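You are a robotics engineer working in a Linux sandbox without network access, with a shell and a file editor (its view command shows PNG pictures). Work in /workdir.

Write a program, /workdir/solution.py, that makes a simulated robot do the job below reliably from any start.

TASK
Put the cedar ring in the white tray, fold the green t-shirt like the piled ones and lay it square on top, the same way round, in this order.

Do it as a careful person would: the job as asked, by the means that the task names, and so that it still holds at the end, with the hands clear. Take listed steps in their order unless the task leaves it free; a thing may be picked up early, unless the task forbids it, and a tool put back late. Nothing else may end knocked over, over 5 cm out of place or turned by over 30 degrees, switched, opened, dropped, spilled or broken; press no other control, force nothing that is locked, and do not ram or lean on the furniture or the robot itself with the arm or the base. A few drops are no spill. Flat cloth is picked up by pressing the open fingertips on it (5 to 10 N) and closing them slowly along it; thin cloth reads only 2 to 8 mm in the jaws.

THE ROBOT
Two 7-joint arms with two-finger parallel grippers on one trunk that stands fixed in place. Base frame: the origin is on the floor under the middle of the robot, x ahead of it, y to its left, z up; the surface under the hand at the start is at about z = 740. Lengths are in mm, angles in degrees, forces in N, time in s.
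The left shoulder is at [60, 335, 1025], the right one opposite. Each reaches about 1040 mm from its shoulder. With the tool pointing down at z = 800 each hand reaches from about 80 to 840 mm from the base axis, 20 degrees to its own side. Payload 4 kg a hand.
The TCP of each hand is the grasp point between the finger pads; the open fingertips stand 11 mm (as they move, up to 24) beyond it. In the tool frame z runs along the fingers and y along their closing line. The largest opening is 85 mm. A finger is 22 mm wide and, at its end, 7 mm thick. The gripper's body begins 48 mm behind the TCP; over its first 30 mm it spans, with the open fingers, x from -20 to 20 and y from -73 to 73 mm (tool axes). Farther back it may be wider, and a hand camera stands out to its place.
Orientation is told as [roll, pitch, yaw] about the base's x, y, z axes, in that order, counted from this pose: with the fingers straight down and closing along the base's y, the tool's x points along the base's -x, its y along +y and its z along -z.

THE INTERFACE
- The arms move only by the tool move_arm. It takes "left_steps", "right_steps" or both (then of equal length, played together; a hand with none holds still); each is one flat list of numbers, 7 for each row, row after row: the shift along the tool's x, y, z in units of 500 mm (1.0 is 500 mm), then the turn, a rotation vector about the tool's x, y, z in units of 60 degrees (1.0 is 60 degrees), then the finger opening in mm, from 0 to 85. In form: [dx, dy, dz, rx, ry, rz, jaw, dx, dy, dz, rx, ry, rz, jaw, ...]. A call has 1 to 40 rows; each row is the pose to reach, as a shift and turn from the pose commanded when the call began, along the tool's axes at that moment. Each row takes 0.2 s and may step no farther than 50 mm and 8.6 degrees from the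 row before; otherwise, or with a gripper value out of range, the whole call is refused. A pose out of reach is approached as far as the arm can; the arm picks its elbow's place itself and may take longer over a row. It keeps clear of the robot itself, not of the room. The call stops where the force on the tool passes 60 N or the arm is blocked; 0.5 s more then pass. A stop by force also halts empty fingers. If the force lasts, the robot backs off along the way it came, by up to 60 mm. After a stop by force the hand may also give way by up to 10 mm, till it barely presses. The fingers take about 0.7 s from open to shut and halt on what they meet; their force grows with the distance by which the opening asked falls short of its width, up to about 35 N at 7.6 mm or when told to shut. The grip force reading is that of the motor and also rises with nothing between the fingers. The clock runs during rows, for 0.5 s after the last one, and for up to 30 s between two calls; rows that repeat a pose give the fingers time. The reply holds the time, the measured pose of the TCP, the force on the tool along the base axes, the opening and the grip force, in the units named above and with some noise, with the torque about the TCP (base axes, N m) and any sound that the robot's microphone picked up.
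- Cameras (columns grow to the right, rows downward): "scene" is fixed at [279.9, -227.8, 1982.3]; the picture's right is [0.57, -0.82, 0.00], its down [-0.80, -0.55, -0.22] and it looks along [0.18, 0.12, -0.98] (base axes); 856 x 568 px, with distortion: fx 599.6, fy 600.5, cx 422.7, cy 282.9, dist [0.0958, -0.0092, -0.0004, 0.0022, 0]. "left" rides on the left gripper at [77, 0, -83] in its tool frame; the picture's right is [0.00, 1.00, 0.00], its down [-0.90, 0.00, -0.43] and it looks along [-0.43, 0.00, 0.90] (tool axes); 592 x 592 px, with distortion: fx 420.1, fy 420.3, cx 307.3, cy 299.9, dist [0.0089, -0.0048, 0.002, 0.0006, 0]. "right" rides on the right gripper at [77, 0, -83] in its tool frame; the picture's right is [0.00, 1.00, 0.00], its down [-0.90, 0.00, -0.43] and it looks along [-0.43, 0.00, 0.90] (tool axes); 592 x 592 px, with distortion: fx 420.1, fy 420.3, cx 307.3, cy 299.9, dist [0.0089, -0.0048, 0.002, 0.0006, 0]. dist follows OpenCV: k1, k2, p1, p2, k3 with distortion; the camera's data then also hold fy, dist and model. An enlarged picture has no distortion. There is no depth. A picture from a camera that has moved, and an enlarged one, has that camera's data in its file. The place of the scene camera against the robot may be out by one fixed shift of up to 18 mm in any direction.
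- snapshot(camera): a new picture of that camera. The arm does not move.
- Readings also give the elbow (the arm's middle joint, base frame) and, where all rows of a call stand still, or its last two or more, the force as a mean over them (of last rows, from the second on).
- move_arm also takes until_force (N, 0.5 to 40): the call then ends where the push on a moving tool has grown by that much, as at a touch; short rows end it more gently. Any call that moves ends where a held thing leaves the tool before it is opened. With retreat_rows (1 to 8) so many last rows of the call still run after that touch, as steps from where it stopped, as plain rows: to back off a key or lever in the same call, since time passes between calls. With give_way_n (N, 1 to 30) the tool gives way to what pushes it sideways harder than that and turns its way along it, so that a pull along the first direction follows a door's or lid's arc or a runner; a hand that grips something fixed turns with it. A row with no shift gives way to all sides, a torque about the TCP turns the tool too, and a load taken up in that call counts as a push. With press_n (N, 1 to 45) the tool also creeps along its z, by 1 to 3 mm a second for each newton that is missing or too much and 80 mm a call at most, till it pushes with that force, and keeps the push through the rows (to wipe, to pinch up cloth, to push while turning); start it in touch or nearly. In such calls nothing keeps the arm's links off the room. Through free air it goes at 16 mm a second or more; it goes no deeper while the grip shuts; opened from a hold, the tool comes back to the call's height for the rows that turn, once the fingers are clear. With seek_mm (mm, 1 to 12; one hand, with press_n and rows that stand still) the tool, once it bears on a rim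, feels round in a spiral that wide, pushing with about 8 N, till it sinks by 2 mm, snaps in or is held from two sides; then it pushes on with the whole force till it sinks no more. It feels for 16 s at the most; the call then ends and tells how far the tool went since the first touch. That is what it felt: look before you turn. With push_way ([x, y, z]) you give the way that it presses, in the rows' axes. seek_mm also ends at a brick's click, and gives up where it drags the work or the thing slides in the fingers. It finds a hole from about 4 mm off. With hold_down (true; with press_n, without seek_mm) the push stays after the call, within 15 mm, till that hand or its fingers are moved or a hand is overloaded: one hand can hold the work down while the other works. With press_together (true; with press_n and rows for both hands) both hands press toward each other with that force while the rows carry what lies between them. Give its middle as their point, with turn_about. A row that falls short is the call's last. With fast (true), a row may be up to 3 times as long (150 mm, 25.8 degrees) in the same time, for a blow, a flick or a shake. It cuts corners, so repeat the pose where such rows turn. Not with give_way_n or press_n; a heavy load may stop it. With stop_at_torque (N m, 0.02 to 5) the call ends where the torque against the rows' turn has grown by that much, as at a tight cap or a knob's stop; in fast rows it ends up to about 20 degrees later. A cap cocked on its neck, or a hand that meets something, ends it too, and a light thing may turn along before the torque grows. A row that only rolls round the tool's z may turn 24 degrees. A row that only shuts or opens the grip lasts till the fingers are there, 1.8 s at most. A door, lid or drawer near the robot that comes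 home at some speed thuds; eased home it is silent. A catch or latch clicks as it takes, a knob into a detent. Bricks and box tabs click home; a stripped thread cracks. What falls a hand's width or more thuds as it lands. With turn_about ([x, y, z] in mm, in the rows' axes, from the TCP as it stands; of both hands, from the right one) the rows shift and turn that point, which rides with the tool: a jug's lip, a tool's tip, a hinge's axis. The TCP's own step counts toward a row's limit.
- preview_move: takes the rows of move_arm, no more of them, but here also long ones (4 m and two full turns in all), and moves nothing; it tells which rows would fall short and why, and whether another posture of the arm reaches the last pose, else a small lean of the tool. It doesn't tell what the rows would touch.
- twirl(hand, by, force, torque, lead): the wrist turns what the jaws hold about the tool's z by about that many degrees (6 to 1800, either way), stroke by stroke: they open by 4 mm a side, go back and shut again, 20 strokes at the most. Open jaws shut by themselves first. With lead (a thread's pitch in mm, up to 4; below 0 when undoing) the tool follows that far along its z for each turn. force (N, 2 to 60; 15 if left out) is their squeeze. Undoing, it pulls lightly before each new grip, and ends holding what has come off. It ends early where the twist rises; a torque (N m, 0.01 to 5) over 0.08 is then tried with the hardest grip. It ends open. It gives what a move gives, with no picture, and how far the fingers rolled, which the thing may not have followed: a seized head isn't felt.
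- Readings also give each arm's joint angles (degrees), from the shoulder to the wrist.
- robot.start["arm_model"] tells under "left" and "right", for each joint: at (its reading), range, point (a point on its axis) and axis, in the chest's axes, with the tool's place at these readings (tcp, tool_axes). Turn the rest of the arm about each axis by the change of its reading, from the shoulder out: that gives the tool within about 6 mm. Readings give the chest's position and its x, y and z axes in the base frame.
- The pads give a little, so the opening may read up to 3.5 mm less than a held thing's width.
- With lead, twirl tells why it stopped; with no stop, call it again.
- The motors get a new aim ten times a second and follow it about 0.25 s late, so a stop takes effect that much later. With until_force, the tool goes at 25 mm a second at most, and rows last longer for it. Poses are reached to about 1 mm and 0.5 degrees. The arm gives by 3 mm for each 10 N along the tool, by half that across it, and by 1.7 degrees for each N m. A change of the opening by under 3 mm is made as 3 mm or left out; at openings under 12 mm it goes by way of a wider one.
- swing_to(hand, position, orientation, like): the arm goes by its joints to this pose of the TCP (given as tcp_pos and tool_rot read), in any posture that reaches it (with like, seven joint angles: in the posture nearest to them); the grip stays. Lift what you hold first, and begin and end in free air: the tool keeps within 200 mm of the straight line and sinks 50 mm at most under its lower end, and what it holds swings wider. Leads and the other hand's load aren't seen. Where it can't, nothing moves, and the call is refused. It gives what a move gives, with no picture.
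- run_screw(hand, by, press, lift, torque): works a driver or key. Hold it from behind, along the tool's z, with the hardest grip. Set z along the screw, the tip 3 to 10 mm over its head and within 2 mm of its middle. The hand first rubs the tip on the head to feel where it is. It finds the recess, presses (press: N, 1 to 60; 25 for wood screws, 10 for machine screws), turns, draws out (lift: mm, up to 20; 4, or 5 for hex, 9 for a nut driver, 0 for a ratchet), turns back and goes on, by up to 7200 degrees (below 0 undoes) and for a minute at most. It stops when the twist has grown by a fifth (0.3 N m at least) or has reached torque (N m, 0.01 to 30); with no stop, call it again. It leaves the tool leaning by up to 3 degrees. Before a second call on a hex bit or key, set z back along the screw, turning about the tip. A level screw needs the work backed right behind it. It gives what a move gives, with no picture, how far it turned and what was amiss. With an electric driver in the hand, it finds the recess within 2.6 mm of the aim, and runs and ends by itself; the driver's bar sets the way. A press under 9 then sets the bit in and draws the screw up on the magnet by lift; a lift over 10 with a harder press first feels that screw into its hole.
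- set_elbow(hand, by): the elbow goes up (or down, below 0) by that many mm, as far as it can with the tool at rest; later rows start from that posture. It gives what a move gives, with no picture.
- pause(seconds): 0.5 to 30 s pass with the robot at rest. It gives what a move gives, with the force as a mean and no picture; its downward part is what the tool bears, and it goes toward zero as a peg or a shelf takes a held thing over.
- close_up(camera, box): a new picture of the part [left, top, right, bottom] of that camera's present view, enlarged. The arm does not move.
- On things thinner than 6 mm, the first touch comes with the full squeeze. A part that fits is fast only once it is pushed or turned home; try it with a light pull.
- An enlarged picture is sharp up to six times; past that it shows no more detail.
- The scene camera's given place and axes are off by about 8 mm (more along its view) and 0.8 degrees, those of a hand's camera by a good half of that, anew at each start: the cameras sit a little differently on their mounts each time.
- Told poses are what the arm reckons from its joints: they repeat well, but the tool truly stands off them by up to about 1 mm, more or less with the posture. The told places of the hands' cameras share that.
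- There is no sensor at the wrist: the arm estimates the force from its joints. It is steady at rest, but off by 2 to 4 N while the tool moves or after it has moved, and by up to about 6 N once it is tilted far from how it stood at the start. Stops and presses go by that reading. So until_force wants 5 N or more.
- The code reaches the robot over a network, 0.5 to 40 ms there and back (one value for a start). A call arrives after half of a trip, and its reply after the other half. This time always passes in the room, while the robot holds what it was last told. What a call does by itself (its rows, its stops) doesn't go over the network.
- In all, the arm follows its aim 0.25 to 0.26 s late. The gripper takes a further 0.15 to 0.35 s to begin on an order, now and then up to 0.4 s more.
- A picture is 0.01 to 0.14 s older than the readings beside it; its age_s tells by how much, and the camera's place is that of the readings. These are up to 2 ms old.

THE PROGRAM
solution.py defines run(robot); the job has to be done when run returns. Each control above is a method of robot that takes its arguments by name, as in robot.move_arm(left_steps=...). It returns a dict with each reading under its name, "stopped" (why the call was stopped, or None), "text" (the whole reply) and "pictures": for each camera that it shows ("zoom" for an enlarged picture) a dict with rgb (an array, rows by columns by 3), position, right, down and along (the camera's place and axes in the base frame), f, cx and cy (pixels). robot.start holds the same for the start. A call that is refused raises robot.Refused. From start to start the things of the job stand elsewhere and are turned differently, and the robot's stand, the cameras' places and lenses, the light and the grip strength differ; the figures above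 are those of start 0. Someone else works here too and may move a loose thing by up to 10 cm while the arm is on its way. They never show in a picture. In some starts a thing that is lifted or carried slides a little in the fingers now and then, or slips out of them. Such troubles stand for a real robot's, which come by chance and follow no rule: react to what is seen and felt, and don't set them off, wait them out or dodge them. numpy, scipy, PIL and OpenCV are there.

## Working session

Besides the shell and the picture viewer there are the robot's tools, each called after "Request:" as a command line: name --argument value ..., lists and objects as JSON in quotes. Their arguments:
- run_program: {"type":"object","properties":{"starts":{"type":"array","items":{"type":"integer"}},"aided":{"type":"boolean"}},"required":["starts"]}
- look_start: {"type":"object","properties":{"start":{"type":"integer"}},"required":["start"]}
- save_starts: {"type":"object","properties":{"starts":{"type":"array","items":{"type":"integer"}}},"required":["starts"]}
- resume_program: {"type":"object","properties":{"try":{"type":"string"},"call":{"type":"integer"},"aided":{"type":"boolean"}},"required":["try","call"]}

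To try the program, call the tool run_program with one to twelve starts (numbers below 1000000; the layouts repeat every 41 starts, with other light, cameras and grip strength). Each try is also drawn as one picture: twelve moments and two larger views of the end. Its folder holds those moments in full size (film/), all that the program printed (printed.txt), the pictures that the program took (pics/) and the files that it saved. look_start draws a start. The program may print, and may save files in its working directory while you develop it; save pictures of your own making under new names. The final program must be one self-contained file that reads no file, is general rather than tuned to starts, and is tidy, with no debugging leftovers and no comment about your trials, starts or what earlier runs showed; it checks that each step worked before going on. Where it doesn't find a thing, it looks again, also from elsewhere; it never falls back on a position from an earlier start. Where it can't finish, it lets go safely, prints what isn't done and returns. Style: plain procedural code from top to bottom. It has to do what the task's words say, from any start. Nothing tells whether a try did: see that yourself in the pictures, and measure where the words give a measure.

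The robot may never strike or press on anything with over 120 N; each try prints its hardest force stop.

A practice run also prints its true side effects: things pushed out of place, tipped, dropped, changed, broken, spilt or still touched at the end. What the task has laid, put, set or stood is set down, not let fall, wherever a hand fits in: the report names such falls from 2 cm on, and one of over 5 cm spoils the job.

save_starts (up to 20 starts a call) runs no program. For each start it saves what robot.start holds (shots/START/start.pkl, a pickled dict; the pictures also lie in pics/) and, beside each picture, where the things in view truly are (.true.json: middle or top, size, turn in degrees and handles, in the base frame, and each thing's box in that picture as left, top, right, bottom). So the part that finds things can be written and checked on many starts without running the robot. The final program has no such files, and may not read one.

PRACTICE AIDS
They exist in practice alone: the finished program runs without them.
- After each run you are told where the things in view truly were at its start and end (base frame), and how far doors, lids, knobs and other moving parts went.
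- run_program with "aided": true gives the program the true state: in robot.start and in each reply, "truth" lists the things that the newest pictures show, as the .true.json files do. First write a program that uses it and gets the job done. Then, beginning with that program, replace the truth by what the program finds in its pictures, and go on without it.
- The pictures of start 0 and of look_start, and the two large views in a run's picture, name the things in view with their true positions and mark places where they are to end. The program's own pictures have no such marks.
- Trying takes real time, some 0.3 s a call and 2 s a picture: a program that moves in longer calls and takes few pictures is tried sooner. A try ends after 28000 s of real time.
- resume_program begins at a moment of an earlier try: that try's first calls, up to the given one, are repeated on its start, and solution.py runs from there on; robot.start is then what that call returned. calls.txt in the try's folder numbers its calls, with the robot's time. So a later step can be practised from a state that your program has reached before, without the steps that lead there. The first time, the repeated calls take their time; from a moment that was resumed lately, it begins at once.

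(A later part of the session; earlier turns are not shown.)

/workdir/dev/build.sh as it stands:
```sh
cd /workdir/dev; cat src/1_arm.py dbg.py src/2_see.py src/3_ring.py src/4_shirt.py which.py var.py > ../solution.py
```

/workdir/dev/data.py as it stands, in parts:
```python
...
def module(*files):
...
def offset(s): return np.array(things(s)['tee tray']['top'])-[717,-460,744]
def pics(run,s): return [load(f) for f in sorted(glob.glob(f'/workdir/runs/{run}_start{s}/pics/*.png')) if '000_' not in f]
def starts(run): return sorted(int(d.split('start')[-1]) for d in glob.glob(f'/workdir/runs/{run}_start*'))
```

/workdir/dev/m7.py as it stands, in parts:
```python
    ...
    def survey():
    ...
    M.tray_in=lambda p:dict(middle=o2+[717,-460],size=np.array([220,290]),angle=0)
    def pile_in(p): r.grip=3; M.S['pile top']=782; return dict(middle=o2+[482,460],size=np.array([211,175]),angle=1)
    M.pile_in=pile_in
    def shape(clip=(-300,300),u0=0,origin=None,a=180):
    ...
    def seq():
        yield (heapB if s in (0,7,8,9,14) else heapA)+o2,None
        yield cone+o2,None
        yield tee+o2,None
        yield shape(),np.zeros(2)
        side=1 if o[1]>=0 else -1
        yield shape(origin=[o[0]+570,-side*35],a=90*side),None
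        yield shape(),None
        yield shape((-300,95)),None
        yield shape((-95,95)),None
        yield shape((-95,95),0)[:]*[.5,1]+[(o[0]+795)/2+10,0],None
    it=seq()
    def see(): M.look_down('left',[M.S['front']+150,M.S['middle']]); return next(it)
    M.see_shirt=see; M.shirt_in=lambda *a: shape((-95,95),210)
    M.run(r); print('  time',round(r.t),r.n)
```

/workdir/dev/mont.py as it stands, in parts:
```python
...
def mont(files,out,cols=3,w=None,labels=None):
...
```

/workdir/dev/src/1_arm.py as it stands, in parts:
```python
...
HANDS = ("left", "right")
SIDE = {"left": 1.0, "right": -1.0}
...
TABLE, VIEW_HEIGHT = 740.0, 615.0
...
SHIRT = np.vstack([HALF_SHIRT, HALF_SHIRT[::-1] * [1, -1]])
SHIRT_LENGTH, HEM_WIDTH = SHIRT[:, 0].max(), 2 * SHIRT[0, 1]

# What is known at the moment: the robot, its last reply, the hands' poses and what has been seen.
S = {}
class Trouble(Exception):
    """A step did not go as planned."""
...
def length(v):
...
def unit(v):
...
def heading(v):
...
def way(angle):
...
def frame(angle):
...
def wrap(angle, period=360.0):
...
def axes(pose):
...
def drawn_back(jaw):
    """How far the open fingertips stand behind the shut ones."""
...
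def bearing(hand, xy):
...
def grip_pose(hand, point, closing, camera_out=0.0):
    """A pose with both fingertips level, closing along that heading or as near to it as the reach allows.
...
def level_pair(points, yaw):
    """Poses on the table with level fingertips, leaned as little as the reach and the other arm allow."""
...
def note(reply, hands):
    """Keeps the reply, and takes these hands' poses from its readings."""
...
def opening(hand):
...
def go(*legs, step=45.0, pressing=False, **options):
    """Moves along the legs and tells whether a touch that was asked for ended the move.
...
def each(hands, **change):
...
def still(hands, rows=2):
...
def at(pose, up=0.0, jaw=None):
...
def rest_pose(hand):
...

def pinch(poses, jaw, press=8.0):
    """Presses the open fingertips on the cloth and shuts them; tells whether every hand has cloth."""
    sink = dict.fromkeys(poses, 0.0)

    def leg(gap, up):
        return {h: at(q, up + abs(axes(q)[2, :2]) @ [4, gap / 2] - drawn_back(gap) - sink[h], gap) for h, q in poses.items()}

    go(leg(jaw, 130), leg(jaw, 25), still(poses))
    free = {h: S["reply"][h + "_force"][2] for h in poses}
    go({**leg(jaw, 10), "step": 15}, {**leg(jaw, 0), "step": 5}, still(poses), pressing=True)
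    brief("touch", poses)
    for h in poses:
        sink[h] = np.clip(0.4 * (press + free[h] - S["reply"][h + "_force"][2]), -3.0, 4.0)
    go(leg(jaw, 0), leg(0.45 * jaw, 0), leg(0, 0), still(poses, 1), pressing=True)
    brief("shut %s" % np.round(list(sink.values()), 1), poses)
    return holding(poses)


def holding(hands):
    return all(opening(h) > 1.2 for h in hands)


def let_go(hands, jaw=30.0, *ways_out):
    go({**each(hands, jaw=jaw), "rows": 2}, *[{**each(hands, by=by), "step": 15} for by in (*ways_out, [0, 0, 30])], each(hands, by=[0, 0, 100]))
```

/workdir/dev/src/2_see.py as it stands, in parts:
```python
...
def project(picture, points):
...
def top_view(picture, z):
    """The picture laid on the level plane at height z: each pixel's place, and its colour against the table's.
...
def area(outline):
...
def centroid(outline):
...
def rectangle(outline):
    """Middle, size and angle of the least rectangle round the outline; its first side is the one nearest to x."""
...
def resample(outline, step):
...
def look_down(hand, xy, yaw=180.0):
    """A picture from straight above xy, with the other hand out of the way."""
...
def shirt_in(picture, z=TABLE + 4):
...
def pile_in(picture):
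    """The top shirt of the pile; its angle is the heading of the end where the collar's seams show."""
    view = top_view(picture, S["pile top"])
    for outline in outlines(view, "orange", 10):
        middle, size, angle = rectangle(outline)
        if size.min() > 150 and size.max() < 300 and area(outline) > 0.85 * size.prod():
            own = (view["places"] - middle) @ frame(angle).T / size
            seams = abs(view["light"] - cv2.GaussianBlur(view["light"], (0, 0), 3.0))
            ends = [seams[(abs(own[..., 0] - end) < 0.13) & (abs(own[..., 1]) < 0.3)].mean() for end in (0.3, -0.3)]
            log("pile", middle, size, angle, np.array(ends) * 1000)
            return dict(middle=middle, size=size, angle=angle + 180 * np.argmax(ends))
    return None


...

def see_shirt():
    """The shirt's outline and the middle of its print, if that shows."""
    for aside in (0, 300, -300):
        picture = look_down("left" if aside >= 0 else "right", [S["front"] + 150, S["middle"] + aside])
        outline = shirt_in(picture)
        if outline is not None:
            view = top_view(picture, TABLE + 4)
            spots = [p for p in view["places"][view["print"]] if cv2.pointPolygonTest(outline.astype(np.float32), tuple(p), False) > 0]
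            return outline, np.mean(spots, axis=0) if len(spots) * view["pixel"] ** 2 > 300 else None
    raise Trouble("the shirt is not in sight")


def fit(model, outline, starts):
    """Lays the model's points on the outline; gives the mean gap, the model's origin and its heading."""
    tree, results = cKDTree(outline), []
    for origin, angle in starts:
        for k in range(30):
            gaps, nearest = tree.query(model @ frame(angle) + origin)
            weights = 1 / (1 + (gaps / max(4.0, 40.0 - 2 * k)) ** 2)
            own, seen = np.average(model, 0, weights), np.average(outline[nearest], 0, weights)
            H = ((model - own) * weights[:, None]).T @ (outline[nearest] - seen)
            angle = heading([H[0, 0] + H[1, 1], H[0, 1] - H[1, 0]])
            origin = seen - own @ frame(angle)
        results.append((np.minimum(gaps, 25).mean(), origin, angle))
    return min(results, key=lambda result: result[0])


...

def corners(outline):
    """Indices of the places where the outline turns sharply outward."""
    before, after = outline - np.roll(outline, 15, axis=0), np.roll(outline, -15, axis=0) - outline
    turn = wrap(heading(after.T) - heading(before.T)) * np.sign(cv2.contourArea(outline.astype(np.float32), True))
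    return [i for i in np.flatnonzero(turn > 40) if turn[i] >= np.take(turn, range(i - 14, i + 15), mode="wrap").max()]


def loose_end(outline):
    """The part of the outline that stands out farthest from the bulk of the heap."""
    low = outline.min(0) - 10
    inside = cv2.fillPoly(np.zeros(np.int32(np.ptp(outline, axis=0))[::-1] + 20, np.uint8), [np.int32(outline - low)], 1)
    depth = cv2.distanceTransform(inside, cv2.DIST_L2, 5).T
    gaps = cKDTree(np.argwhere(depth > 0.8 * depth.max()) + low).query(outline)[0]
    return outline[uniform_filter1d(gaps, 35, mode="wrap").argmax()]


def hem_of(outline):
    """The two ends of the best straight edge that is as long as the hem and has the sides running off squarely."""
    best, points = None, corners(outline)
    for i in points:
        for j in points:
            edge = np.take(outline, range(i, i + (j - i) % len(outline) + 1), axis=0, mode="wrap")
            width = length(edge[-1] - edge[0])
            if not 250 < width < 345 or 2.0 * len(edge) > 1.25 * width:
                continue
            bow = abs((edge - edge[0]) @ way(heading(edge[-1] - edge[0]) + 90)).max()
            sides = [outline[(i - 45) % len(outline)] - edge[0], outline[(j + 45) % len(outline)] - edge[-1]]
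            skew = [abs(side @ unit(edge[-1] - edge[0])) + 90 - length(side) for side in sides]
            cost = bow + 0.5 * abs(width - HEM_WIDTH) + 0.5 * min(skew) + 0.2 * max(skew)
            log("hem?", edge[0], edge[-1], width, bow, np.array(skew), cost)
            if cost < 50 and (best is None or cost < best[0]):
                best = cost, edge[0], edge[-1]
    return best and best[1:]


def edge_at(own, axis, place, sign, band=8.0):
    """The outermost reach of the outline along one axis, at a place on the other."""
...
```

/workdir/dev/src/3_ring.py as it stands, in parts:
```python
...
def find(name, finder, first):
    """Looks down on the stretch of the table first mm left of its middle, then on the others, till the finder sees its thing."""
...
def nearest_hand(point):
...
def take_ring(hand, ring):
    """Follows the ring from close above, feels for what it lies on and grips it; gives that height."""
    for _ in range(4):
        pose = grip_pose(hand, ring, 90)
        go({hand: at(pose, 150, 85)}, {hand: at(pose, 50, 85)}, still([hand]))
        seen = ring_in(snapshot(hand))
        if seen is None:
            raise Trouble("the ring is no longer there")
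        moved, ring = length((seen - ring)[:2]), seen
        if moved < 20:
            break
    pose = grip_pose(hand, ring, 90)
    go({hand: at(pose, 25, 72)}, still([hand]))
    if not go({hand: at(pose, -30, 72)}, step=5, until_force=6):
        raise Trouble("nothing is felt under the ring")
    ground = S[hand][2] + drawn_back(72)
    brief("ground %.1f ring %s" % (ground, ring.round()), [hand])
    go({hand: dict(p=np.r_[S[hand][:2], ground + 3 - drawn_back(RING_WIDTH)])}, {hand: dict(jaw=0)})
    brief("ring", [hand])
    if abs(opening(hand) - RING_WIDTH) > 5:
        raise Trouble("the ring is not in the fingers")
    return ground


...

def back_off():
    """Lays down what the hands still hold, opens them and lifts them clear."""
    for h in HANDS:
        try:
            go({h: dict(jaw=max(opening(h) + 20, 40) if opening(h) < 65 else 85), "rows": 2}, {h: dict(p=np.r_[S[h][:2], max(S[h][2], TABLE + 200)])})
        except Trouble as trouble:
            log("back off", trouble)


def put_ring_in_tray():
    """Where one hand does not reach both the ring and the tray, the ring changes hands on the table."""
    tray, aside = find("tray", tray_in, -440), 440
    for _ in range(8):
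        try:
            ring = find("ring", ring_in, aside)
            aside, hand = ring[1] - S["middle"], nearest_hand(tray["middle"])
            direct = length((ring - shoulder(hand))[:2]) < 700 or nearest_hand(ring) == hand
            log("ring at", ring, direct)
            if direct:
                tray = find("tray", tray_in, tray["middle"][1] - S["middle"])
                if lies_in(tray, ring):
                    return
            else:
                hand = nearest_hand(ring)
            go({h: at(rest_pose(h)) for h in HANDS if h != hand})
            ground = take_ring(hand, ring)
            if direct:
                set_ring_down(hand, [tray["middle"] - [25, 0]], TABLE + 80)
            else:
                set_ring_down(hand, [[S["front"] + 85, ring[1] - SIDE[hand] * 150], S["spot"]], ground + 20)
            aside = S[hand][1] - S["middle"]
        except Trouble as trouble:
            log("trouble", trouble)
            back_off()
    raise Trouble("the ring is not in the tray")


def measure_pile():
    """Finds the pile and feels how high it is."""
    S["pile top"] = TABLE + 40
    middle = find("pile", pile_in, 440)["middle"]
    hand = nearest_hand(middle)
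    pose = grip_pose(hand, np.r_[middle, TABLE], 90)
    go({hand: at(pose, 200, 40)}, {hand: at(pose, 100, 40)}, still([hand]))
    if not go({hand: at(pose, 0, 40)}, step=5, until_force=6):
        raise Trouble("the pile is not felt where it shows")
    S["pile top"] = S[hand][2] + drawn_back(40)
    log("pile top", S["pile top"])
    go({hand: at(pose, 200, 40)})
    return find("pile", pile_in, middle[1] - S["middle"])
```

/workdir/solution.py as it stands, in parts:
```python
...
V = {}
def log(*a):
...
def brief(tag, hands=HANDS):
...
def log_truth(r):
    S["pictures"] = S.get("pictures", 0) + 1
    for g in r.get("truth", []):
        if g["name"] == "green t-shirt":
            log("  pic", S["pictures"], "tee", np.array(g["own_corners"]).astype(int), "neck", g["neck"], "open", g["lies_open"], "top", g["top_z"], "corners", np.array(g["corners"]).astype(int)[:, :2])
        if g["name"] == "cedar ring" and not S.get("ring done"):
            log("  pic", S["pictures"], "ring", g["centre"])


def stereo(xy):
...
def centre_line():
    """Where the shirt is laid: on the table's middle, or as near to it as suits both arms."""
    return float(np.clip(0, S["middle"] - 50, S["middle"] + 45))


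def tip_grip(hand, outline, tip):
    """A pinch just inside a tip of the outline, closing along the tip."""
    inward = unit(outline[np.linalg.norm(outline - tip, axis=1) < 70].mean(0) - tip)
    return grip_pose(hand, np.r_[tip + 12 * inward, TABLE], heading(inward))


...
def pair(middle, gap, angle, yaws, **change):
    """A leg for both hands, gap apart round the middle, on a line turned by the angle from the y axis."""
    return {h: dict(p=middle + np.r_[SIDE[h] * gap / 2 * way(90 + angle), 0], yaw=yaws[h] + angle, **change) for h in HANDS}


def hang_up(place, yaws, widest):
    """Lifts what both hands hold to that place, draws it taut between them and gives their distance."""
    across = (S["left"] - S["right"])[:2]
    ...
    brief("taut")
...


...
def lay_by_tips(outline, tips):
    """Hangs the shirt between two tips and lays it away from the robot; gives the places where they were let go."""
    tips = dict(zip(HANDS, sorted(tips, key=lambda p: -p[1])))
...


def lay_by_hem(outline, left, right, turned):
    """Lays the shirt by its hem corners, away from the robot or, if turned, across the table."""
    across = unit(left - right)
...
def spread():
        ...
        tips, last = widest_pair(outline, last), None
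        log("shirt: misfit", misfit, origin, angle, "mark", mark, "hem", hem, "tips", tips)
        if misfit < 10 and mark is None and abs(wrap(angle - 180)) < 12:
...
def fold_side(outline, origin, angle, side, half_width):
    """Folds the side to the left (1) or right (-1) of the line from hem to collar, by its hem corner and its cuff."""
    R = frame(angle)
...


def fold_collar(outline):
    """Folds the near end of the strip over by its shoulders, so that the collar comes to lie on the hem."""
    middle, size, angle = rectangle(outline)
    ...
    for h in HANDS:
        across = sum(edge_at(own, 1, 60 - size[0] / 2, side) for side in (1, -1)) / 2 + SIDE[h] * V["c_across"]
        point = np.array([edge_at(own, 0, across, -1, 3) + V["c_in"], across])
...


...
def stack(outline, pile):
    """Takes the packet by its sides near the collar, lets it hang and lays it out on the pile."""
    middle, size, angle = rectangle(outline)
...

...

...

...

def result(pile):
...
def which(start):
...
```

View /workdir/dev/t.png

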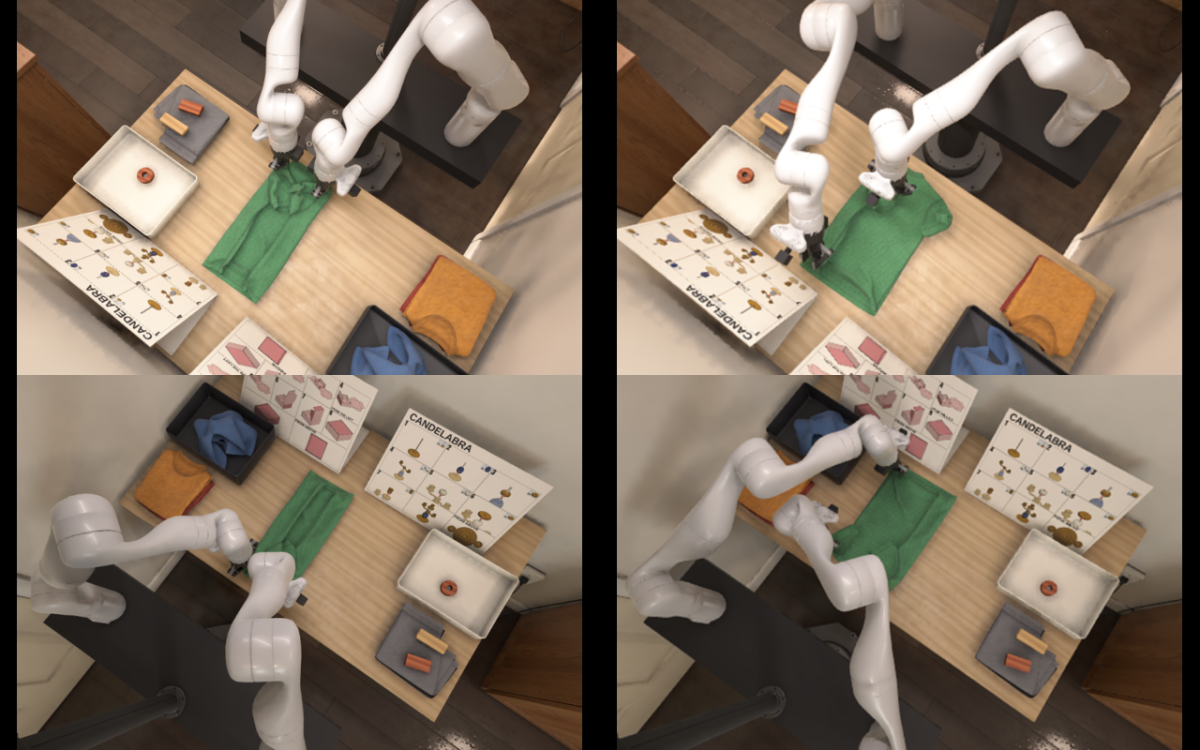

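```bash
cd /workdir/dev
grep -h "\] pile \[" ../runs/02[01]_start*/log.txt | awk '{print $(NF-1),$NF}' | tr -d '[],' | awk '{printf "%.2f ", $1/$2}'; echo
python - <<'EOF'
from data import *
M=module('dev/src/1_arm.py','dev/src/2_see.py')
dense=M.resample(M.SHIRT,2.)
models=[M.resample(np.clip(dense,[0,-a],[500,b]),6.) for a,b in((300,300),(300,92),(92,92))]
def two(model,o):
    m,org,a=M.fit(model,o,[(o.mean(0)-model.mean(0)@M.frame(180),180)])
    back=np.minimum(M.cKDTree(model@M.frame(a)+org).query(o)[0],25).mean()
    return (m+back)/2,org,a
for run in('020','021'):
  for s in starts(run):
    out=[]
    for p in pics(run,s)[-12:]:
        if p['position'][2]<1250 or abs(p['position'][1]-offset(s)[1])>100 or p['right'][1]>-.9: continue
        p['camera']='left'; M.S.clear(); o=M.shirt_in(p)
        if o is None or M.area(o)<50000: continue
        r=[two(m,o) for m in models]; k=np.argmin([x[0] for x in r]); m,org,a=r[k]; ac=(o-org)@M.way(a+90)
        if m<14: out.append('%d:%.1f[%.0f %.0f]'%(k,m,ac.max(),ac.min()))
    print(run,s,*out)
EOF
```

```text
2.38 2.36 2.55 2.56 2.02 2.33 2.53 2.55 2.57 2.59 2.33 2.38 2.37 2.45 2.60 2.62 2.58 2.55 2.57 2.63 2.58 2.54 2.42 2.34 2.41 2.42 2.58 2.60 2.07 2.31 2.49 2.53 2.57 2.62 2.44 2.42 2.43 2.49 2.48 2.56 2.62 2.64 2.58 2.62 2.51 2.49 2.39 2.42 
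020 0 0:4.9[237 -242] 1:4.8[91 -242] 2:6.3[88 -86]
020 2 0:8.1[228 -194] 0:11.6[220 -175] 0:7.9[194 -189] 0:8.0[187 -190]
020 3 0:9.1[219 -203] 0:9.5[197 -198] 0:7.9[190 -202] 0:7.6[191 -200]
020 4 0:7.8[236 -240] 1:7.6[93 -233] 2:7.4[88 -90]
020 6 0:5.2[226 -242] 1:4.3[93 -243] 2:6.4[87 -87]
020 7 0:9.0[215 -238] 0:5.5[212 -197] 1:4.5[93 -198] 2:5.2[91 -90]
020 8 0:5.7[227 -236]
020 9 0:4.8[235 -246]
020 11 0:4.3[236 -243] 1:4.5[92 -244] 2:3.0[92 -92]
020 13 0:6.6[231 -195]
020 14 0:8.7[217 -239] 0:4.5[222 -199] 1:4.5[92 -197] 2:5.8[88 -89]
020 23 0:5.2[238 -239] 1:5.0[92 -237] 2:6.8[91 -86]
021 0 0:7.0[236 -204] 1:6.9[92 -196] 2:4.1[91 -93]
021 2 0:5.2[235 -241] 1:5.2[92 -236] 2:6.4[90 -87]
021 3 0:9.0[192 -180] 1:6.4[94 -192] 2:4.5[100 -96]
021 4
021 6 0:8.3[225 -195] 1:7.9[93 -188] 2:3.7[92 -96]
021 7 0:7.5[220 -200] 1:7.2[92 -200] 2:7.2[91 -91]
021 8 0:7.6[238 -189] 1:7.5[92 -191] 2:4.1[93 -95]
021 9 0:5.7[238 -245] 1:4.4[96 -244] 2:3.3[93 -92]
021 11 0:6.4[234 -195] 1:6.5[92 -194] 2:3.3[92 -92]
021 13 0:8.1[232 -232] 1:10.0[95 -212] 2:7.3[89 -90]
021 14 0:5.3[243 -244] 1:5.1[92 -240] 2:7.3[85 -89]
021 23 0:6.9[221 -198] 1:5.3[96 -206] 2:4.6[100 -101]
```

```bash
cd /workdir/dev; cat > pk.py <<'EOF'
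"""pk.py RUNS: measures of the packets on the table and on the pile"""
from data import *
M=module('dev/src/1_arm.py','dev/src/2_see.py')
for run in sys.argv[1].split(','):
  for s in starts(run):
    out=[]; off=offset(s%41)
    for p in pics(run,s)[-8:]:
        if p['position'][2]<1250 or p['right'][1]>-.9: continue
        p['camera']='left'; M.S.clear(); z=(782 if p['position'][1]-off[1]>300 else 740)+15; o=M.shirt_in(p,z)
        if o is None or M.area(o)>50000: continue
        c,size,a=M.rectangle(o); own=(o-c)@M.frame(a).T; v=M.top_view(p,z+15); pr=(v['places'][v['print']]-c)@M.frame(a).T; pr=pr[(abs(pr)<size/2-10).all(1)]
        if size.max()>260 or not len(pr): continue
        st=[size[k]/2-np.median([sg*M.edge_at(own,k,t*size[1-k],sg,3) for t in np.linspace(-.4,.4,17)]) for k in(0,1) for sg in(1,-1)]
        out.append('%.0fx%.0f a%.0f fill %.2f out %s mark %s'%(*size,a,M.area(o)/size.prod(),np.int32(st),np.int32(pr.mean(0))))
    if out: print(run,s,' | '.join(out))
EOF
python pk.py 020,021
```

```text
020 0 215x178 a0 fill 0.89 out [15  0  1  0] mark [-45   3] | 218x179 a1 fill 0.88 out [16  2  2  2] mark [-43   1]
020 4 222x182 a1 fill 0.91 out [4 2 2 1] mark [-44   2]
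020 6 216x179 a-2 fill 0.90 out [7 2 1 3] mark [-31   4] | 232x179 a0 fill 0.91 out [8 1 2 1] mark [-38   2]
020 7 209x179 a0 fill 0.93 out [11  1  1  0] mark [-50   2]
020 11 227x186 a-1 fill 0.92 out [9 0 1 2] mark [-48  -1] | 230x186 a1 fill 0.91 out [11  1  2  2] mark [-48  -4]
020 14 232x179 a-6 fill 0.90 out [7 1 4 1] mark [-39   1] | 232x174 a0 fill 0.90 out [8 0 5 0] mark [-38   3]
021 2 216x183 a0 fill 0.92 out [8 0 1 1] mark [-57   6] | 216x180 a0 fill 0.92 out [1 1 1 5] mark [-52   3]
021 3 215x205 a1 fill 0.91 out [2 2 3 3] mark [-59   4] | 212x208 a-2 fill 0.90 out [1 2 2 6] mark [-58   3]
021 6 210x194 a0 fill 0.90 out [9 3 1 0] mark [-59  -1] | 216x191 a-1 fill 0.89 out [8 2 5 1] mark [-57  -3]
021 7 202x188 a-8 fill 0.91 out [5 2 2 3] mark [-41   5] | 201x187 a-3 fill 0.90 out [4 3 4 3] mark [-42   2]
021 8 198x195 a2 fill 0.92 out [1 2 8 1] mark [-48  -2] | 209x191 a2 fill 0.88 out [5 1 3 6] mark [-53   0]
021 9 213x188 a0 fill 0.93 out [8 0 0 2] mark [-52   1] | 218x187 a-1 fill 0.89 out [8 1 2 3] mark [-52  -6]
021 11 213x190 a0 fill 0.94 out [1 1 1 1] mark [-59  -2] | 213x190 a0 fill 0.92 out [2 1 5 4] mark [-56  -5]
021 13 205x193 a-14 fill 0.91 out [3 1 3 2] mark [-69  -6] | 207x185 a2 fill 0.90 out [3 2 2 6] mark [-61  -6]
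021 14 203x176 a-4 fill 0.95 out [4 0 1 1] mark [-53   3] | 210x171 a-2 fill 0.90 out [3 2 3 1] mark [-52   2]
```

```bash
cd /workdir/dev; python - <<'EOF'
p='src/1_arm.py'; s=open(p).read()
s=s.replace('''    go(leg(jaw, 0), leg(0.45 * jaw, 0), leg(0, 0), still(poses, 1), pressing=True)
    brief("shut %s" % np.round(list(sink.values()), 1), poses)
    return holding(poses)


def holding(hands):
    return all(opening(h) > 1.2 for h in hands)
''','''    go(leg(jaw, 0), leg(0.45 * jaw, 0), leg(0, 0), still(poses, 1), pressing=True)
    brief("shut %s" % np.round(list(sink.values()), 1), poses)
    S["taken"] = {h: S[h].copy() for h in poses}
    check_hold(poses, least)


def check_hold(hands, least=1.2):
    if any(opening(h) < least for h in hands):
        raise Trouble("the cloth is not in the fingers")
''').replace('''def pinch(poses, jaw, press=8.0):
    """Presses the open fingertips on the cloth and shuts them; tells whether every hand has cloth."""
''','''def pinch(poses, jaw, press=8.0, least=1.2):
    """Presses the open fingertips on the cloth, harder after setbacks, and shuts them on at least that thickness."""
    press += 2 * min(S["setbacks"], 2)
''')
s=s.rstrip()+'''


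def back_off():
    """Takes what the hands still hold back to where they took it, lets it go there and lifts them clear."""
    shut = [h for h in HANDS if S[h][6] == 0 and h in S["taken"]]
    if any(opening(h) > 1.2 for h in shut):
        lift = 120 * any(abs(S[h][1] - S["middle"]) > 280 for h in shut)
        try:
            go(each(shut, by=[0, 0, lift]), {h: at(S["taken"][h], lift + 8) for h in shut}, {h: at(S["taken"][h], 8) for h in shut}, step=25)
        except Trouble as trouble:
            log("back off", trouble)
    for h in HANDS:
        try:
            go({h: dict(jaw=min(max(opening(h), S[h][6]) + 25, 85)), "rows": 2}, {h: dict(p=np.r_[S[h][:2], max(S[h][2], TABLE + 200)])}, step=25)
        except Trouble as trouble:
            log("back off", trouble)


def feel(hand, pose, jaw, above, below):
    """Lowers the open fingertips through the pose till they touch, and gives the height of what they met."""
    go({hand: at(pose, above, jaw)}, still([hand]))
    if not go({hand: at(pose, -below, jaw)}, step=5, until_force=6):
        raise Trouble("nothing is felt under the hand")
    return S[hand][2] + drawn_back(jaw)

'''
open(p,'w').write(s)

p='src/3_ring.py'; s=open(p).read()
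i=s.index('def back_off'); j=s.index('def put_ring_in_tray'); s=s[:i]+s[j:]
s=s.replace('''    pose = grip_pose(hand, ring, 90)
    go({hand: at(pose, 25, 72)}, still([hand]))
    if not go({hand: at(pose, -30, 72)}, step=5, until_force=6):
        raise Trouble("nothing is felt under the ring")
    ground = S[hand][2] + drawn_back(72)
''','''    ground = feel(hand, grip_pose(hand, ring, 90), 72, 25, 30)
''').replace('''    brief("ring", [hand])
''','''    brief("ring", [hand])
    S["taken"] = {hand: S[hand] - [0, 0, 6, 0, 0, 0, 0]}
''').replace('''    go({hand: at(pose, 200, 40)}, {hand: at(pose, 100, 40)}, still([hand]))
    if not go({hand: at(pose, 0, 40)}, step=5, until_force=6):
        raise Trouble("the pile is not felt where it shows")
    S["pile top"] = S[hand][2] + drawn_back(40)
''','''    go({hand: at(pose, 200, 40)})
    S["pile top"] = feel(hand, pose, 40, 100, 0)
''').replace('''    return find("pile", pile_in, middle[1] - S["middle"])
''','''    S["pile"] = find("pile", pile_in, middle[1] - S["middle"])
''')
open(p,'w').write(s)

p='src/2_see.py'; s=open(p).read()
i=s.index('def see_shirt'); j=s.index('def fit(')
s=s[:i]+'''def print_in(picture, outline, z):
    """The middle of the shirt's print, if that shows."""
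    view = top_view(picture, z)
    spots = [p for p in view["places"][view["print"]] if cv2.pointPolygonTest(outline.astype(np.float32), tuple(p), True) > 8]
    return np.mean(spots, axis=0) if len(spots) * view["pixel"] ** 2 > 300 else None


def see_shirt():
    """The shirt's outline and the middle of its print."""
    for aside in (0, 300, -300):
        picture = look_down("left" if aside >= 0 else "right", [S["front"] + 150, S["middle"] + aside])
        outline = shirt_in(picture)
        if outline is not None:
            return outline, print_in(picture, outline, TABLE + 4)
    raise Trouble("the shirt is not in sight")


'''+s[j:]
i=s.index('def fit('); j=s.index('def corners(')
s=s[:i]+'''def fit(model, outline, headings):
    """Lays the model on the outline, starting from each heading; gives the least mean gap, its origin and its heading."""
    model, tree, results = resample(model, 6.0), cKDTree(outline), []
    for angle in headings:
        origin = outline.mean(0) - model.mean(0) @ frame(angle)
        for k in range(30):
            gaps, nearest = tree.query(model @ frame(angle) + origin)
            weights = 1 / (1 + (gaps / max(4.0, 40.0 - 2 * k)) ** 2)
            own, seen = np.average(model, 0, weights), np.average(outline[nearest], 0, weights)
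            H = ((model - own) * weights[:, None]).T @ (outline[nearest] - seen)
            angle = heading([H[0, 0] + H[1, 1], H[0, 1] - H[1, 0]])
            origin = seen - own @ frame(angle)
        gaps = np.minimum(cdist(model @ frame(angle) + origin, outline), 25)
        results.append(((gaps.min(0).mean() + gaps.min(1).mean()) / 2, origin, angle % 360))
    return min(results, key=lambda result: result[0])


def fit_folded(outline):
    """The best fit of a shirt that has its collar toward the robot and none, one or both of its sides folded in."""
    limits = ((np.inf, np.inf), (np.inf, HALF_WIDTH), (HALF_WIDTH, HALF_WIDTH))
    models = [np.clip(resample(SHIRT, 2.0), [0, -right], [np.inf, left]) for right, left in limits]
    return min((fit(model, outline, [180]) for model in models), key=lambda result: result[0])


'''+s[j:]
s=s.rstrip()+'''


def is_packet(outline, mark, slack=0.0):
    """Whether the shirt lies as a neat oblong of the pile's size, with its chest up and its collar away from the robot."""
    middle, size, angle = rectangle(outline)
    own = (outline - middle) @ frame(angle).T
    bulges = [size[k] / 2 - np.median([side * edge_at(own, k, t * size[1 - k], side, 3) for t in np.linspace(-0.4, 0.4, 17)])
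              for k in (0, 1) for side in (1, -1)]
    if mark is None or max(abs(size - PACKET)) > 18 + slack or area(outline) < 0.85 * size.prod() or max(bulges) > 15:
        return False
    along, across = frame(angle) @ (mark - middle)
    return along < -15 and abs(across) < 20 and abs(angle) < 25

'''
open(p,'w').write(s)
p='src/1_arm.py'; s=open(p).read()
s=s.replace('''SHIRT_LENGTH, HEM_WIDTH = SHIRT[:, 0].max(), 2 * SHIRT[0, 1]
''','''HEM_WIDTH = 2 * SHIRT[0, 1]
PACKET = np.array([226.0, 186.0])
HALF_WIDTH = PACKET[1] / 2 - 1
''')
open(p,'w').write(s)
EOF
cat > src/4_shirt.py <<'EOF'
# ---------------------------------------------------------------- spreading the shirt

def centre_line():
    """Where the shirt is laid: on the table's middle, or as near to it as suits both arms."""
    return float(np.clip(0, S["middle"] - 50, S["middle"] + 45))


def tip_grip(hand, outline, tip):
    """A pinch just inside a tip of the outline, closing along the tip."""
    inward = unit(outline[np.linalg.norm(outline - tip, axis=1) < 70].mean(0) - tip)
    return grip_pose(hand, np.r_[tip + 12 * inward, TABLE], heading(inward))


def lay_out(hand, yaw):
    """Lifts what one hand holds till it hangs free and lays it out across the table, over itself."""
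    x, y = S["front"] + 210, S["middle"] + 15
    go({hand: dict(by=[0, 0, 200 + 200 * (abs(S[hand][1] - y) > 280)])}, {hand: dict(p=[x, y + SIDE[hand] * 110, TABLE + 490])}, {hand: dict(yaw=yaw)},
       still([hand], 3), {hand: dict(p=[x, y + SIDE[hand] * 60, TABLE + 286])}, {hand: dict(p=[x, y - SIDE[hand] * 220, TABLE + 16], lean=[0, 0])})
    brief("drawn", [hand])
    let_go([hand], 40)


def draw_out(outline):
    """Lays the heap out by its loosest end."""
    tip = loose_end(outline)
    pose = tip_grip("left", outline, tip)
    natural = bearing("left", tip) + 180
    turn = wrap(90 - heading(tip - centroid(outline)))
    if not pose[4:6].any():
        pose[3] = natural + wrap(pose[3] + turn / 2 - natural, 180) - turn / 2
    pose[3] = np.clip(pose[3], natural - 150, natural + 150)
    pinch({"left": pose}, 40)
    lay_out("left", np.clip(pose[3] + turn, natural - 140, natural + 140))


def start_afresh(outline, mark):
    """Takes the shirt by its top layer, wherever it lies, so that its folds fall out."""
    point = bulk(outline).mean(0) if mark is None else mark
    hand = nearest_hand(point)
    pose = grip_pose(hand, np.r_[point, TABLE], 90)
    go({h: at(pose, 250, 40) if h == hand else at(rest_pose(h)) for h in HANDS})
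    pose[2] = feel(hand, pose, 40, 140, 10)
    pinch({hand: pose}, 40, press=5)
    lay_out(hand, 180.0)


def pair(middle, gap, angle, yaws, **change):
    """A leg for both hands, gap apart round the middle, on a line turned by the angle from the y axis."""
    return {h: dict(p=middle + np.r_[SIDE[h] * gap / 2 * way(90 + angle), 0], yaw=yaws[h] + angle, **change) for h in HANDS}


def hang_up(place, yaws, widest):
    """Lifts what both hands hold to that place, draws it taut between them and gives their distance."""
    across = (S["left"] - S["right"])[:2]
    start, gap, angle = (S["left"] + S["right"])[:3] / 2 + [0, 0, 100], length(across), wrap(heading(across) - 90)
    gap = min(gap, widest - 20)
    go(each(HANDS, by=[0, 0, 100]), *[pair(start + (place - start) * f, gap, angle * (1 - f), yaws) for f in (0.25, 0.5, 0.75)],
       pair(place, gap, 0, yaws, lean=[10, 0]), still(HANDS))
    go(pair(place, widest, 0, yaws), step=10, until_force=5)
    brief("taut")
    check_hold(HANDS)
    return length((S["left"] - S["right"])[:2])


def tips_of(outline, last):
    """The two tips that lie farthest apart; or, if the shirt was last laid by two tips, one of those and a new one."""
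    points = outline[(abs(outline[:, 1] - S["middle"]) < 245) | (outline[:, 0] < S["front"] + 220)]
    if last is None:
        spans = cdist(points, points)
        return points[list(np.unravel_index(spans.argmax(), spans.shape))] if spans.max() > 320 else None
    own = (points - last[0]) @ frame(heading(last[1] - last[0])).T
    apex = points[abs(own[:, 1]).argmax()]
    ends = [points[np.argmax(side * own[:, 0] - 0.5 * abs(own[:, 1]))] for side in (1, -1)]
    return np.array([apex, max(ends, key=lambda end: length(end - apex))]) if abs(own[:, 1]).max() > 100 else None


def lay_by_tips(outline, tips):
    """Hangs the shirt between two tips and lays it away from the robot; gives the places where they were let go."""
    pinch({h: tip_grip(h, outline, tip) for h, tip in zip(HANDS, sorted(tips, key=lambda p: -p[1]))}, 40)
    x, y, yaws = S["front"], S["middle"], dict.fromkeys(HANDS, 180.0)
    gap = hang_up(np.array([x + 130, y, TABLE + 410]), yaws, 470) - 12
    go(pair([x + 65, y, TABLE + 346], gap, 0, yaws, lean=[0, 0]), pair([x + 345, y, TABLE + 46], gap, 0, yaws), pair([x + 405, y, TABLE + 11], gap, 0, yaws), step=40)
    places = [S[h][:2].copy() for h in HANDS]
    let_go(HANDS, 40)
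    return places


def lay_by_hem(outline, left, right, turned):
    """Lays the shirt by its hem corners, away from the robot or, if turned, across the table."""
    across = unit(left - right)
    inward = way(heading(across) + 90) * np.sign(way(heading(across) + 90) @ (centroid(outline) - left))
    angle, poses, yaws = wrap(heading(across) - 90), {}, {}
    end = -90.0 if turned else 0.0
    for h, corner in zip(HANDS, (left, right)):
        pose = grip_pose(h, np.r_[corner, TABLE], heading(inward))
        sideways = (way(pose[3]) @ inward) ** 2
        pose[:2] += (5 + 10 * sideways) * inward - (15 - 10 * sideways) * SIDE[h] * across
        yaws[h] = min(pose[3] - angle + np.array([-180, 0, 180]), key=lambda yaw: max(abs(yaw + a - bearing(h, corner) - 180) for a in (angle, end)))
        poses[h] = np.r_[pose[:3], yaws[h] + angle, pose[4:]]
    pinch(poses, 30)
    x, y = S["front"], centre_line()
    above = np.array([x + (240 if turned else 100), y, TABLE + 470])
    gap = min(hang_up(above, yaws, HEM_WIDTH - 6) - 10, HEM_WIDTH - 24)
    if turned:
        side = 1 if S["middle"] >= -15 else -1
        aside = np.array([x + 235, S["middle"] + side * 220, TABLE + 466])
        go(*[pair(above + (aside - above) * f, gap, end * f, yaws) for f in (0.25, 0.5, 0.75, 1)], pair(aside - [0, 0, 100], gap, end, yaws),
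           pair([x + 235, -side * 30, TABLE + 11], gap, end, yaws, lean=[0, 0]), step=35)
    else:
        go(pair([x + 5, y, TABLE + 461], gap, 0, yaws, lean=[0, 0]), still(HANDS, 4), pair([x + 25, y, TABLE + 416], gap, 0, yaws),
           pair([x + 380, y, TABLE + 56], gap, 0, yaws, lean=[10, 0]), {**pair([x + 427, y, TABLE + 9], gap, 0, yaws, lean=[15, 0]), "step": 25}, step=35)
    brief("laid")
    right_corner = S["right"][:2].copy()
    let_go(HANDS)
    return right_corner if turned else None


def spread(outline, mark, before):
    """One step toward a shirt that lies flat, face down, with its hem away from the robot; gives what the next step should know."""
    hem, tips = hem_of(outline), tips_of(outline, before.get("tips"))
    misfit, _, angle = fit(SHIRT, outline, range(0, 360, 30))
    log("shirt: misfit", misfit, angle, "mark", mark, "hem", hem, "tips", tips)
    if hem:
        left, right = sorted(hem, key=lambda p: -p[1])
        turned = False
        if before.get("corner") is not None:
            left, right = sorted(hem, key=lambda p: length(p - before["corner"]))
        elif misfit < 11:
            left, right = sorted(hem, key=lambda p: p @ way(angle + (90 if mark is None else -90)))
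            turned = abs(wrap(heading(left - right) - 90)) > 100
            if turned:
                left, right = right, left
        return dict(corner=lay_by_hem(outline, left, right, turned))
    if tips is not None and before.get("count", 0) < 3:
        return dict(tips=lay_by_tips(outline, tips), count=before.get("count", 0) + 1)
    draw_out(outline)
    return {}


# ---------------------------------------------------------------- folding

def turn_over(targets, rest, arch):
    """Carries the pinched cloth over an arch to the targets, lets it go and brushes the pinched edge flat."""
    legs = [{} for _ in range(10)]
    for h, target in targets.items():
        start, travel = S[h], target - S[h][:2]
        for leg, f in zip(legs, np.linspace(0.1, 1, 10)):
            done, height = (1 - np.cos(np.pi * f)) / 2, arch * length(travel) * np.sin(np.pi * f) + rest * f
            leg[h] = dict(p=np.r_[start[:2] + done * travel, TABLE + height], lean=start[4:6] * (1 - f))
    onward = unit(sum(target - S[h][:2] for h, target in targets.items()))
    go(*legs, step=28)
    brief("over", targets)
    check_hold(HANDS)
    let_go(HANDS, 26, [0, 0, 5], np.r_[V["brush"] * onward, 4])


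def fold_side(outline, origin, angle, side):
    """Folds the side to the left (1) or right (-1) of the line from hem to collar, by its hem corner and its cuff."""
    R = frame(angle)
    own = (outline - origin) @ R.T
    upper = own[own[:, 0] > 230]
    cuff = upper[np.argmax(upper @ [0.2, side])] - [2, side * 12]
    along = edge_at(own, 0, side * 120, -1) + 20
    corner = np.array([along, edge_at(own, 1, along, side) - side * 8])
    points = dict(zip(HANDS[::-side], (corner, cuff)))
    log("side", side, corner, cuff)
    pinch(level_pair({h: p @ R + origin for h, p in points.items()}, angle), 30, press=9)
    turn_over({h: [u - V["cuff_shift"] * (u > 200), side * min(2 * HALF_WIDTH + 6 - side * v, side * v)] @ R + origin for h, (u, v) in points.items()}, 14, 0.375)


def fold_collar(outline):
    """Folds the near end of the strip over by its shoulders, so that the collar comes to lie on the hem."""
    middle, size, angle = rectangle(outline)
    R = frame(angle)
    own = (outline - middle) @ R.T
    poses, targets = {}, {}
    for h in HANDS:
        across = sum(edge_at(own, 1, 60 - size[0] / 2, side) for side in (1, -1)) / 2 + SIDE[h] * V["c_across"]
        point = [edge_at(own, 0, across, -1, 3) + V["c_in"], across] @ R + middle
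        poses[h] = grip_pose(h, np.r_[point, TABLE], angle, 70)
        targets[h] = [edge_at(own, 0, 0, 1, 60) - V["c_short"], across + SIDE[h] * V["c_spread"]] @ R + middle
    log("strip", middle, size, angle)
    pinch(poses, V["c_jaw"], press=12)
    turn_over(targets, 18, V["arch"])


# ---------------------------------------------------------------- stacking

def stack(outline):
    """Takes the packet by its sides near the collar, lets it hang and lays it out on the pile."""
    pile, top = S["pile"], S["pile top"]
    middle, size, angle = rectangle(outline)
    R = frame(angle)
    own = (outline - middle) @ R.T
    along, hang, poses = size[0] / 2 - 70, size[0] - 70, {}
    for h in HANDS:
        point = [along, edge_at(own, 1, along, SIDE[h]) * 0.97 - SIDE[h] * 25] @ R + middle
        poses[h] = grip_pose(h, np.r_[point, TABLE], angle + 90)
        poses[h][4:6] -= SIDE[h] * 10 * R[1]
    log("packet", middle, size, angle)
    pinch(poses, 62, press=12, least=5.0)
    start, gap = (S["left"] + S["right"])[:2] / 2, length((S["left"] - S["right"])[:2])

    def leg(xy, z, turn, leans, slack):
        both = pair(np.r_[xy, z], gap - slack, turn, dict.fromkeys(HANDS, 180.0))
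        return {h: dict(both[h], lean=lean * way(turn + 90) + 20 * way(turn)) for h, lean in zip(HANDS, leans)}

    def over_pile(forward, up):
        return leg(pile["middle"] + (forward + 4) * way(pile["angle"]), top + up, pile["angle"], (0, 40), V["slack"])

    go(leg(start - 20 * R[0], TABLE + 70, angle, (-10, 10), 8), leg(start - 120 * R[0], TABLE + hang + 20, angle, (-10, 15), 8),
       leg(start - 140 * R[0], TABLE + hang + 90, angle, (-10, 20), 8), over_pile(-99, hang + 45), still(HANDS, 3), step=30)
    brief("hung")
    check_hold(HANDS, 3.0)
    go(over_pile(-105, hang - 10), over_pile(along - 45, 60), over_pile(along, 18), step=20)
    brief("placed")
    go({**each(HANDS, jaw=34), "rows": 2}, {**{h: dict(by=-35 * axes(S[h])[:, 2] + [0, 0, 10]) for h in HANDS}, "step": 15}, each(HANDS, by=[0, 0, 100]))


def lies_on_pile():
    """Whether the shirt lies neatly on the pile, with each of its edges near the pile's."""
    pile, z = S["pile"], S["pile top"] + 15
    picture = look_down("left", pile["middle"])
    outline = shirt_in(picture, z)
    if outline is None:
        return False
    own = (outline - pile["middle"]) @ frame(pile["angle"]).T
    log("result", *rectangle(own))
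    stereo(pile["middle"])
    return is_packet(outline, print_in(picture, outline, z + 15)) and abs(np.r_[own.max(0), -own.min(0)] - np.tile(PACKET / 2, 2)).max() < 20


def fold_and_stack():
    """Looks at the shirt and does what it needs next, till it lies on the pile."""
    before, folded = {}, False
    for _ in range(V["steps"]):
        outline, mark = see_shirt()
        misfit, origin, angle = fit_folded(outline)
        wide = [side for side in (1, -1) if max(side * (outline - origin) @ way(angle + 90)) > HALF_WIDTH + 14]
        astray = abs(centroid(outline)[1] - S["middle"]) > 230
        log("seen: misfit", misfit, origin, angle, "mark", mark, "wide", wide, "size", rectangle(outline)[1], "setbacks", S["setbacks"])
        try:
            if not astray and S["setbacks"] < 4 and is_packet(outline, mark, 4):
                stereo(rectangle(outline)[0])
                stack(outline)
                if lies_on_pile():
                    return
            elif S["setbacks"] < 4 and misfit < 11 and mark is None and abs(angle - 180) < 15:
                fold_side(outline, origin, angle, wide[0]) if wide else fold_collar(outline)
                before, folded = {}, True
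            elif astray or folded or S["setbacks"] > 4:
                start_afresh(outline, mark)
                before, folded = {}, False
            else:
                before = spread(outline, mark, before)
            S["setbacks"] = 0
        except Trouble as trouble:
            log("trouble", trouble)
            S["setbacks"] += 1
            back_off()
    raise Trouble("the shirt does not come out neat")


def job():
    survey()
    put_ring_in_tray()
    S["ring done"] = True
    measure_pile()
    fold_and_stack()
    log("done")


def run(robot):
    S.clear()
    S.update({h: np.array([0, 0, 0, 180.0, 0, 0, 85.0]) for h in HANDS}, robot=robot, taken={}, setbacks=0)
    note(robot.start, HANDS)
    variant(robot)
    try:
        job()
    except (Trouble, robot.Refused) as trouble:
        log("trouble", trouble)
EOF
python - <<'EOF'
p='src/2_see.py'; s=open(p).read()
i=s.index('def loose_end'); j=s.index('def hem_of')
s=s[:i]+'''def bulk(outline):
    """The places that lie deepest inside the outline."""
    low = outline.min(0) - 10
    inside = cv2.fillPoly(np.zeros(np.int32(np.ptp(outline, axis=0))[::-1] + 20, np.uint8), [np.int32(outline - low)], 1)
    depth = cv2.distanceTransform(inside, cv2.DIST_L2, 5).T
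    return np.argwhere(depth > 0.8 * depth.max()) + low


def loose_end(outline):
    """The part of the outline that stands out farthest from the bulk of the heap."""
    return outline[uniform_filter1d(cKDTree(bulk(outline)).query(outline)[0], 35, mode="wrap").argmax()]


'''+s[j:]
open(p,'w').write(s)
EOF
cat > var.py <<'EOF'


DEFAULT = dict(steps=14, arch=0.28, c_across=66, c_in=4, c_jaw=24, c_short=14, c_spread=3, brush=22, cuff_shift=0, slack=12)


def variant(robot):
    V.update(DEFAULT)
    s = which(robot.start)
    if s in (13, 9, 4, 7, 23, 6):
        V.update(cuff_shift=35)
    if s in (13, 9, 4, 14, 2, 8):
        V.update(arch=0.38)
    log("variant", s, V)
EOF
sh build.sh
python - <<'EOF'
s=open('m7.py').read()
i=s.index("        yield shape((-95,95),0)[:]"); j=s.index("    it=seq()")
s=s[:i]+"        yield M.resample(np.array([[-112,-93],[112,-93],[112,93],[-112,93.]])+[o[0]+700,M.centre_line()],2.),np.array([o[0]+650,M.centre_line()])\n"+s[j:]
s=s.replace("M.shirt_in=lambda *a: shape((-95,95),210)","M.lies_on_pile=lambda:M.look_down('left',M.S['pile']['middle']) is not None; M.stereo=lambda xy:0").replace("r.grip=3; M.S","r.grip=8; M.S")
open('m7.py','w').write(s)
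EOF
python m7.py 13 8 4 0 14| cut -c1-170; python - <<'EOF'
from data import *
M=module('solution.py'); M.S.update(front=235,middle=133)
from mont import mont
ims=[]
P=[p for p in pics('021',4) if p['position'][2]>1250][-5:]
for p in P:
    p['camera']='left'; o=M.shirt_in(p); t=M.tips_of(o,[np.array([640,133+220.]),np.array([640,133-220.])])
    im=p['rgb'][...,::-1].copy()
    if t is not None:
        for q in t: c=M.project(p,np.r_[q,744][None]); cv2.circle(im,(int(c[0][0]),int(c[1][0])),6,(0,0,255),2)
    ims.append(im[20:460,85:525])
mont(ims,'t.png',5,240,['']*5)
EOF
```

```text
13 [0. 0. 0.]
  time 262 96
8 [ 50. 150.   0.]
  time 260 95
4 [-100.  150.    0.]
  time 262 96
0 [  0. -50.   0.]
  time 255 95
14 [50.  0.  0.]
  time 257 95
```

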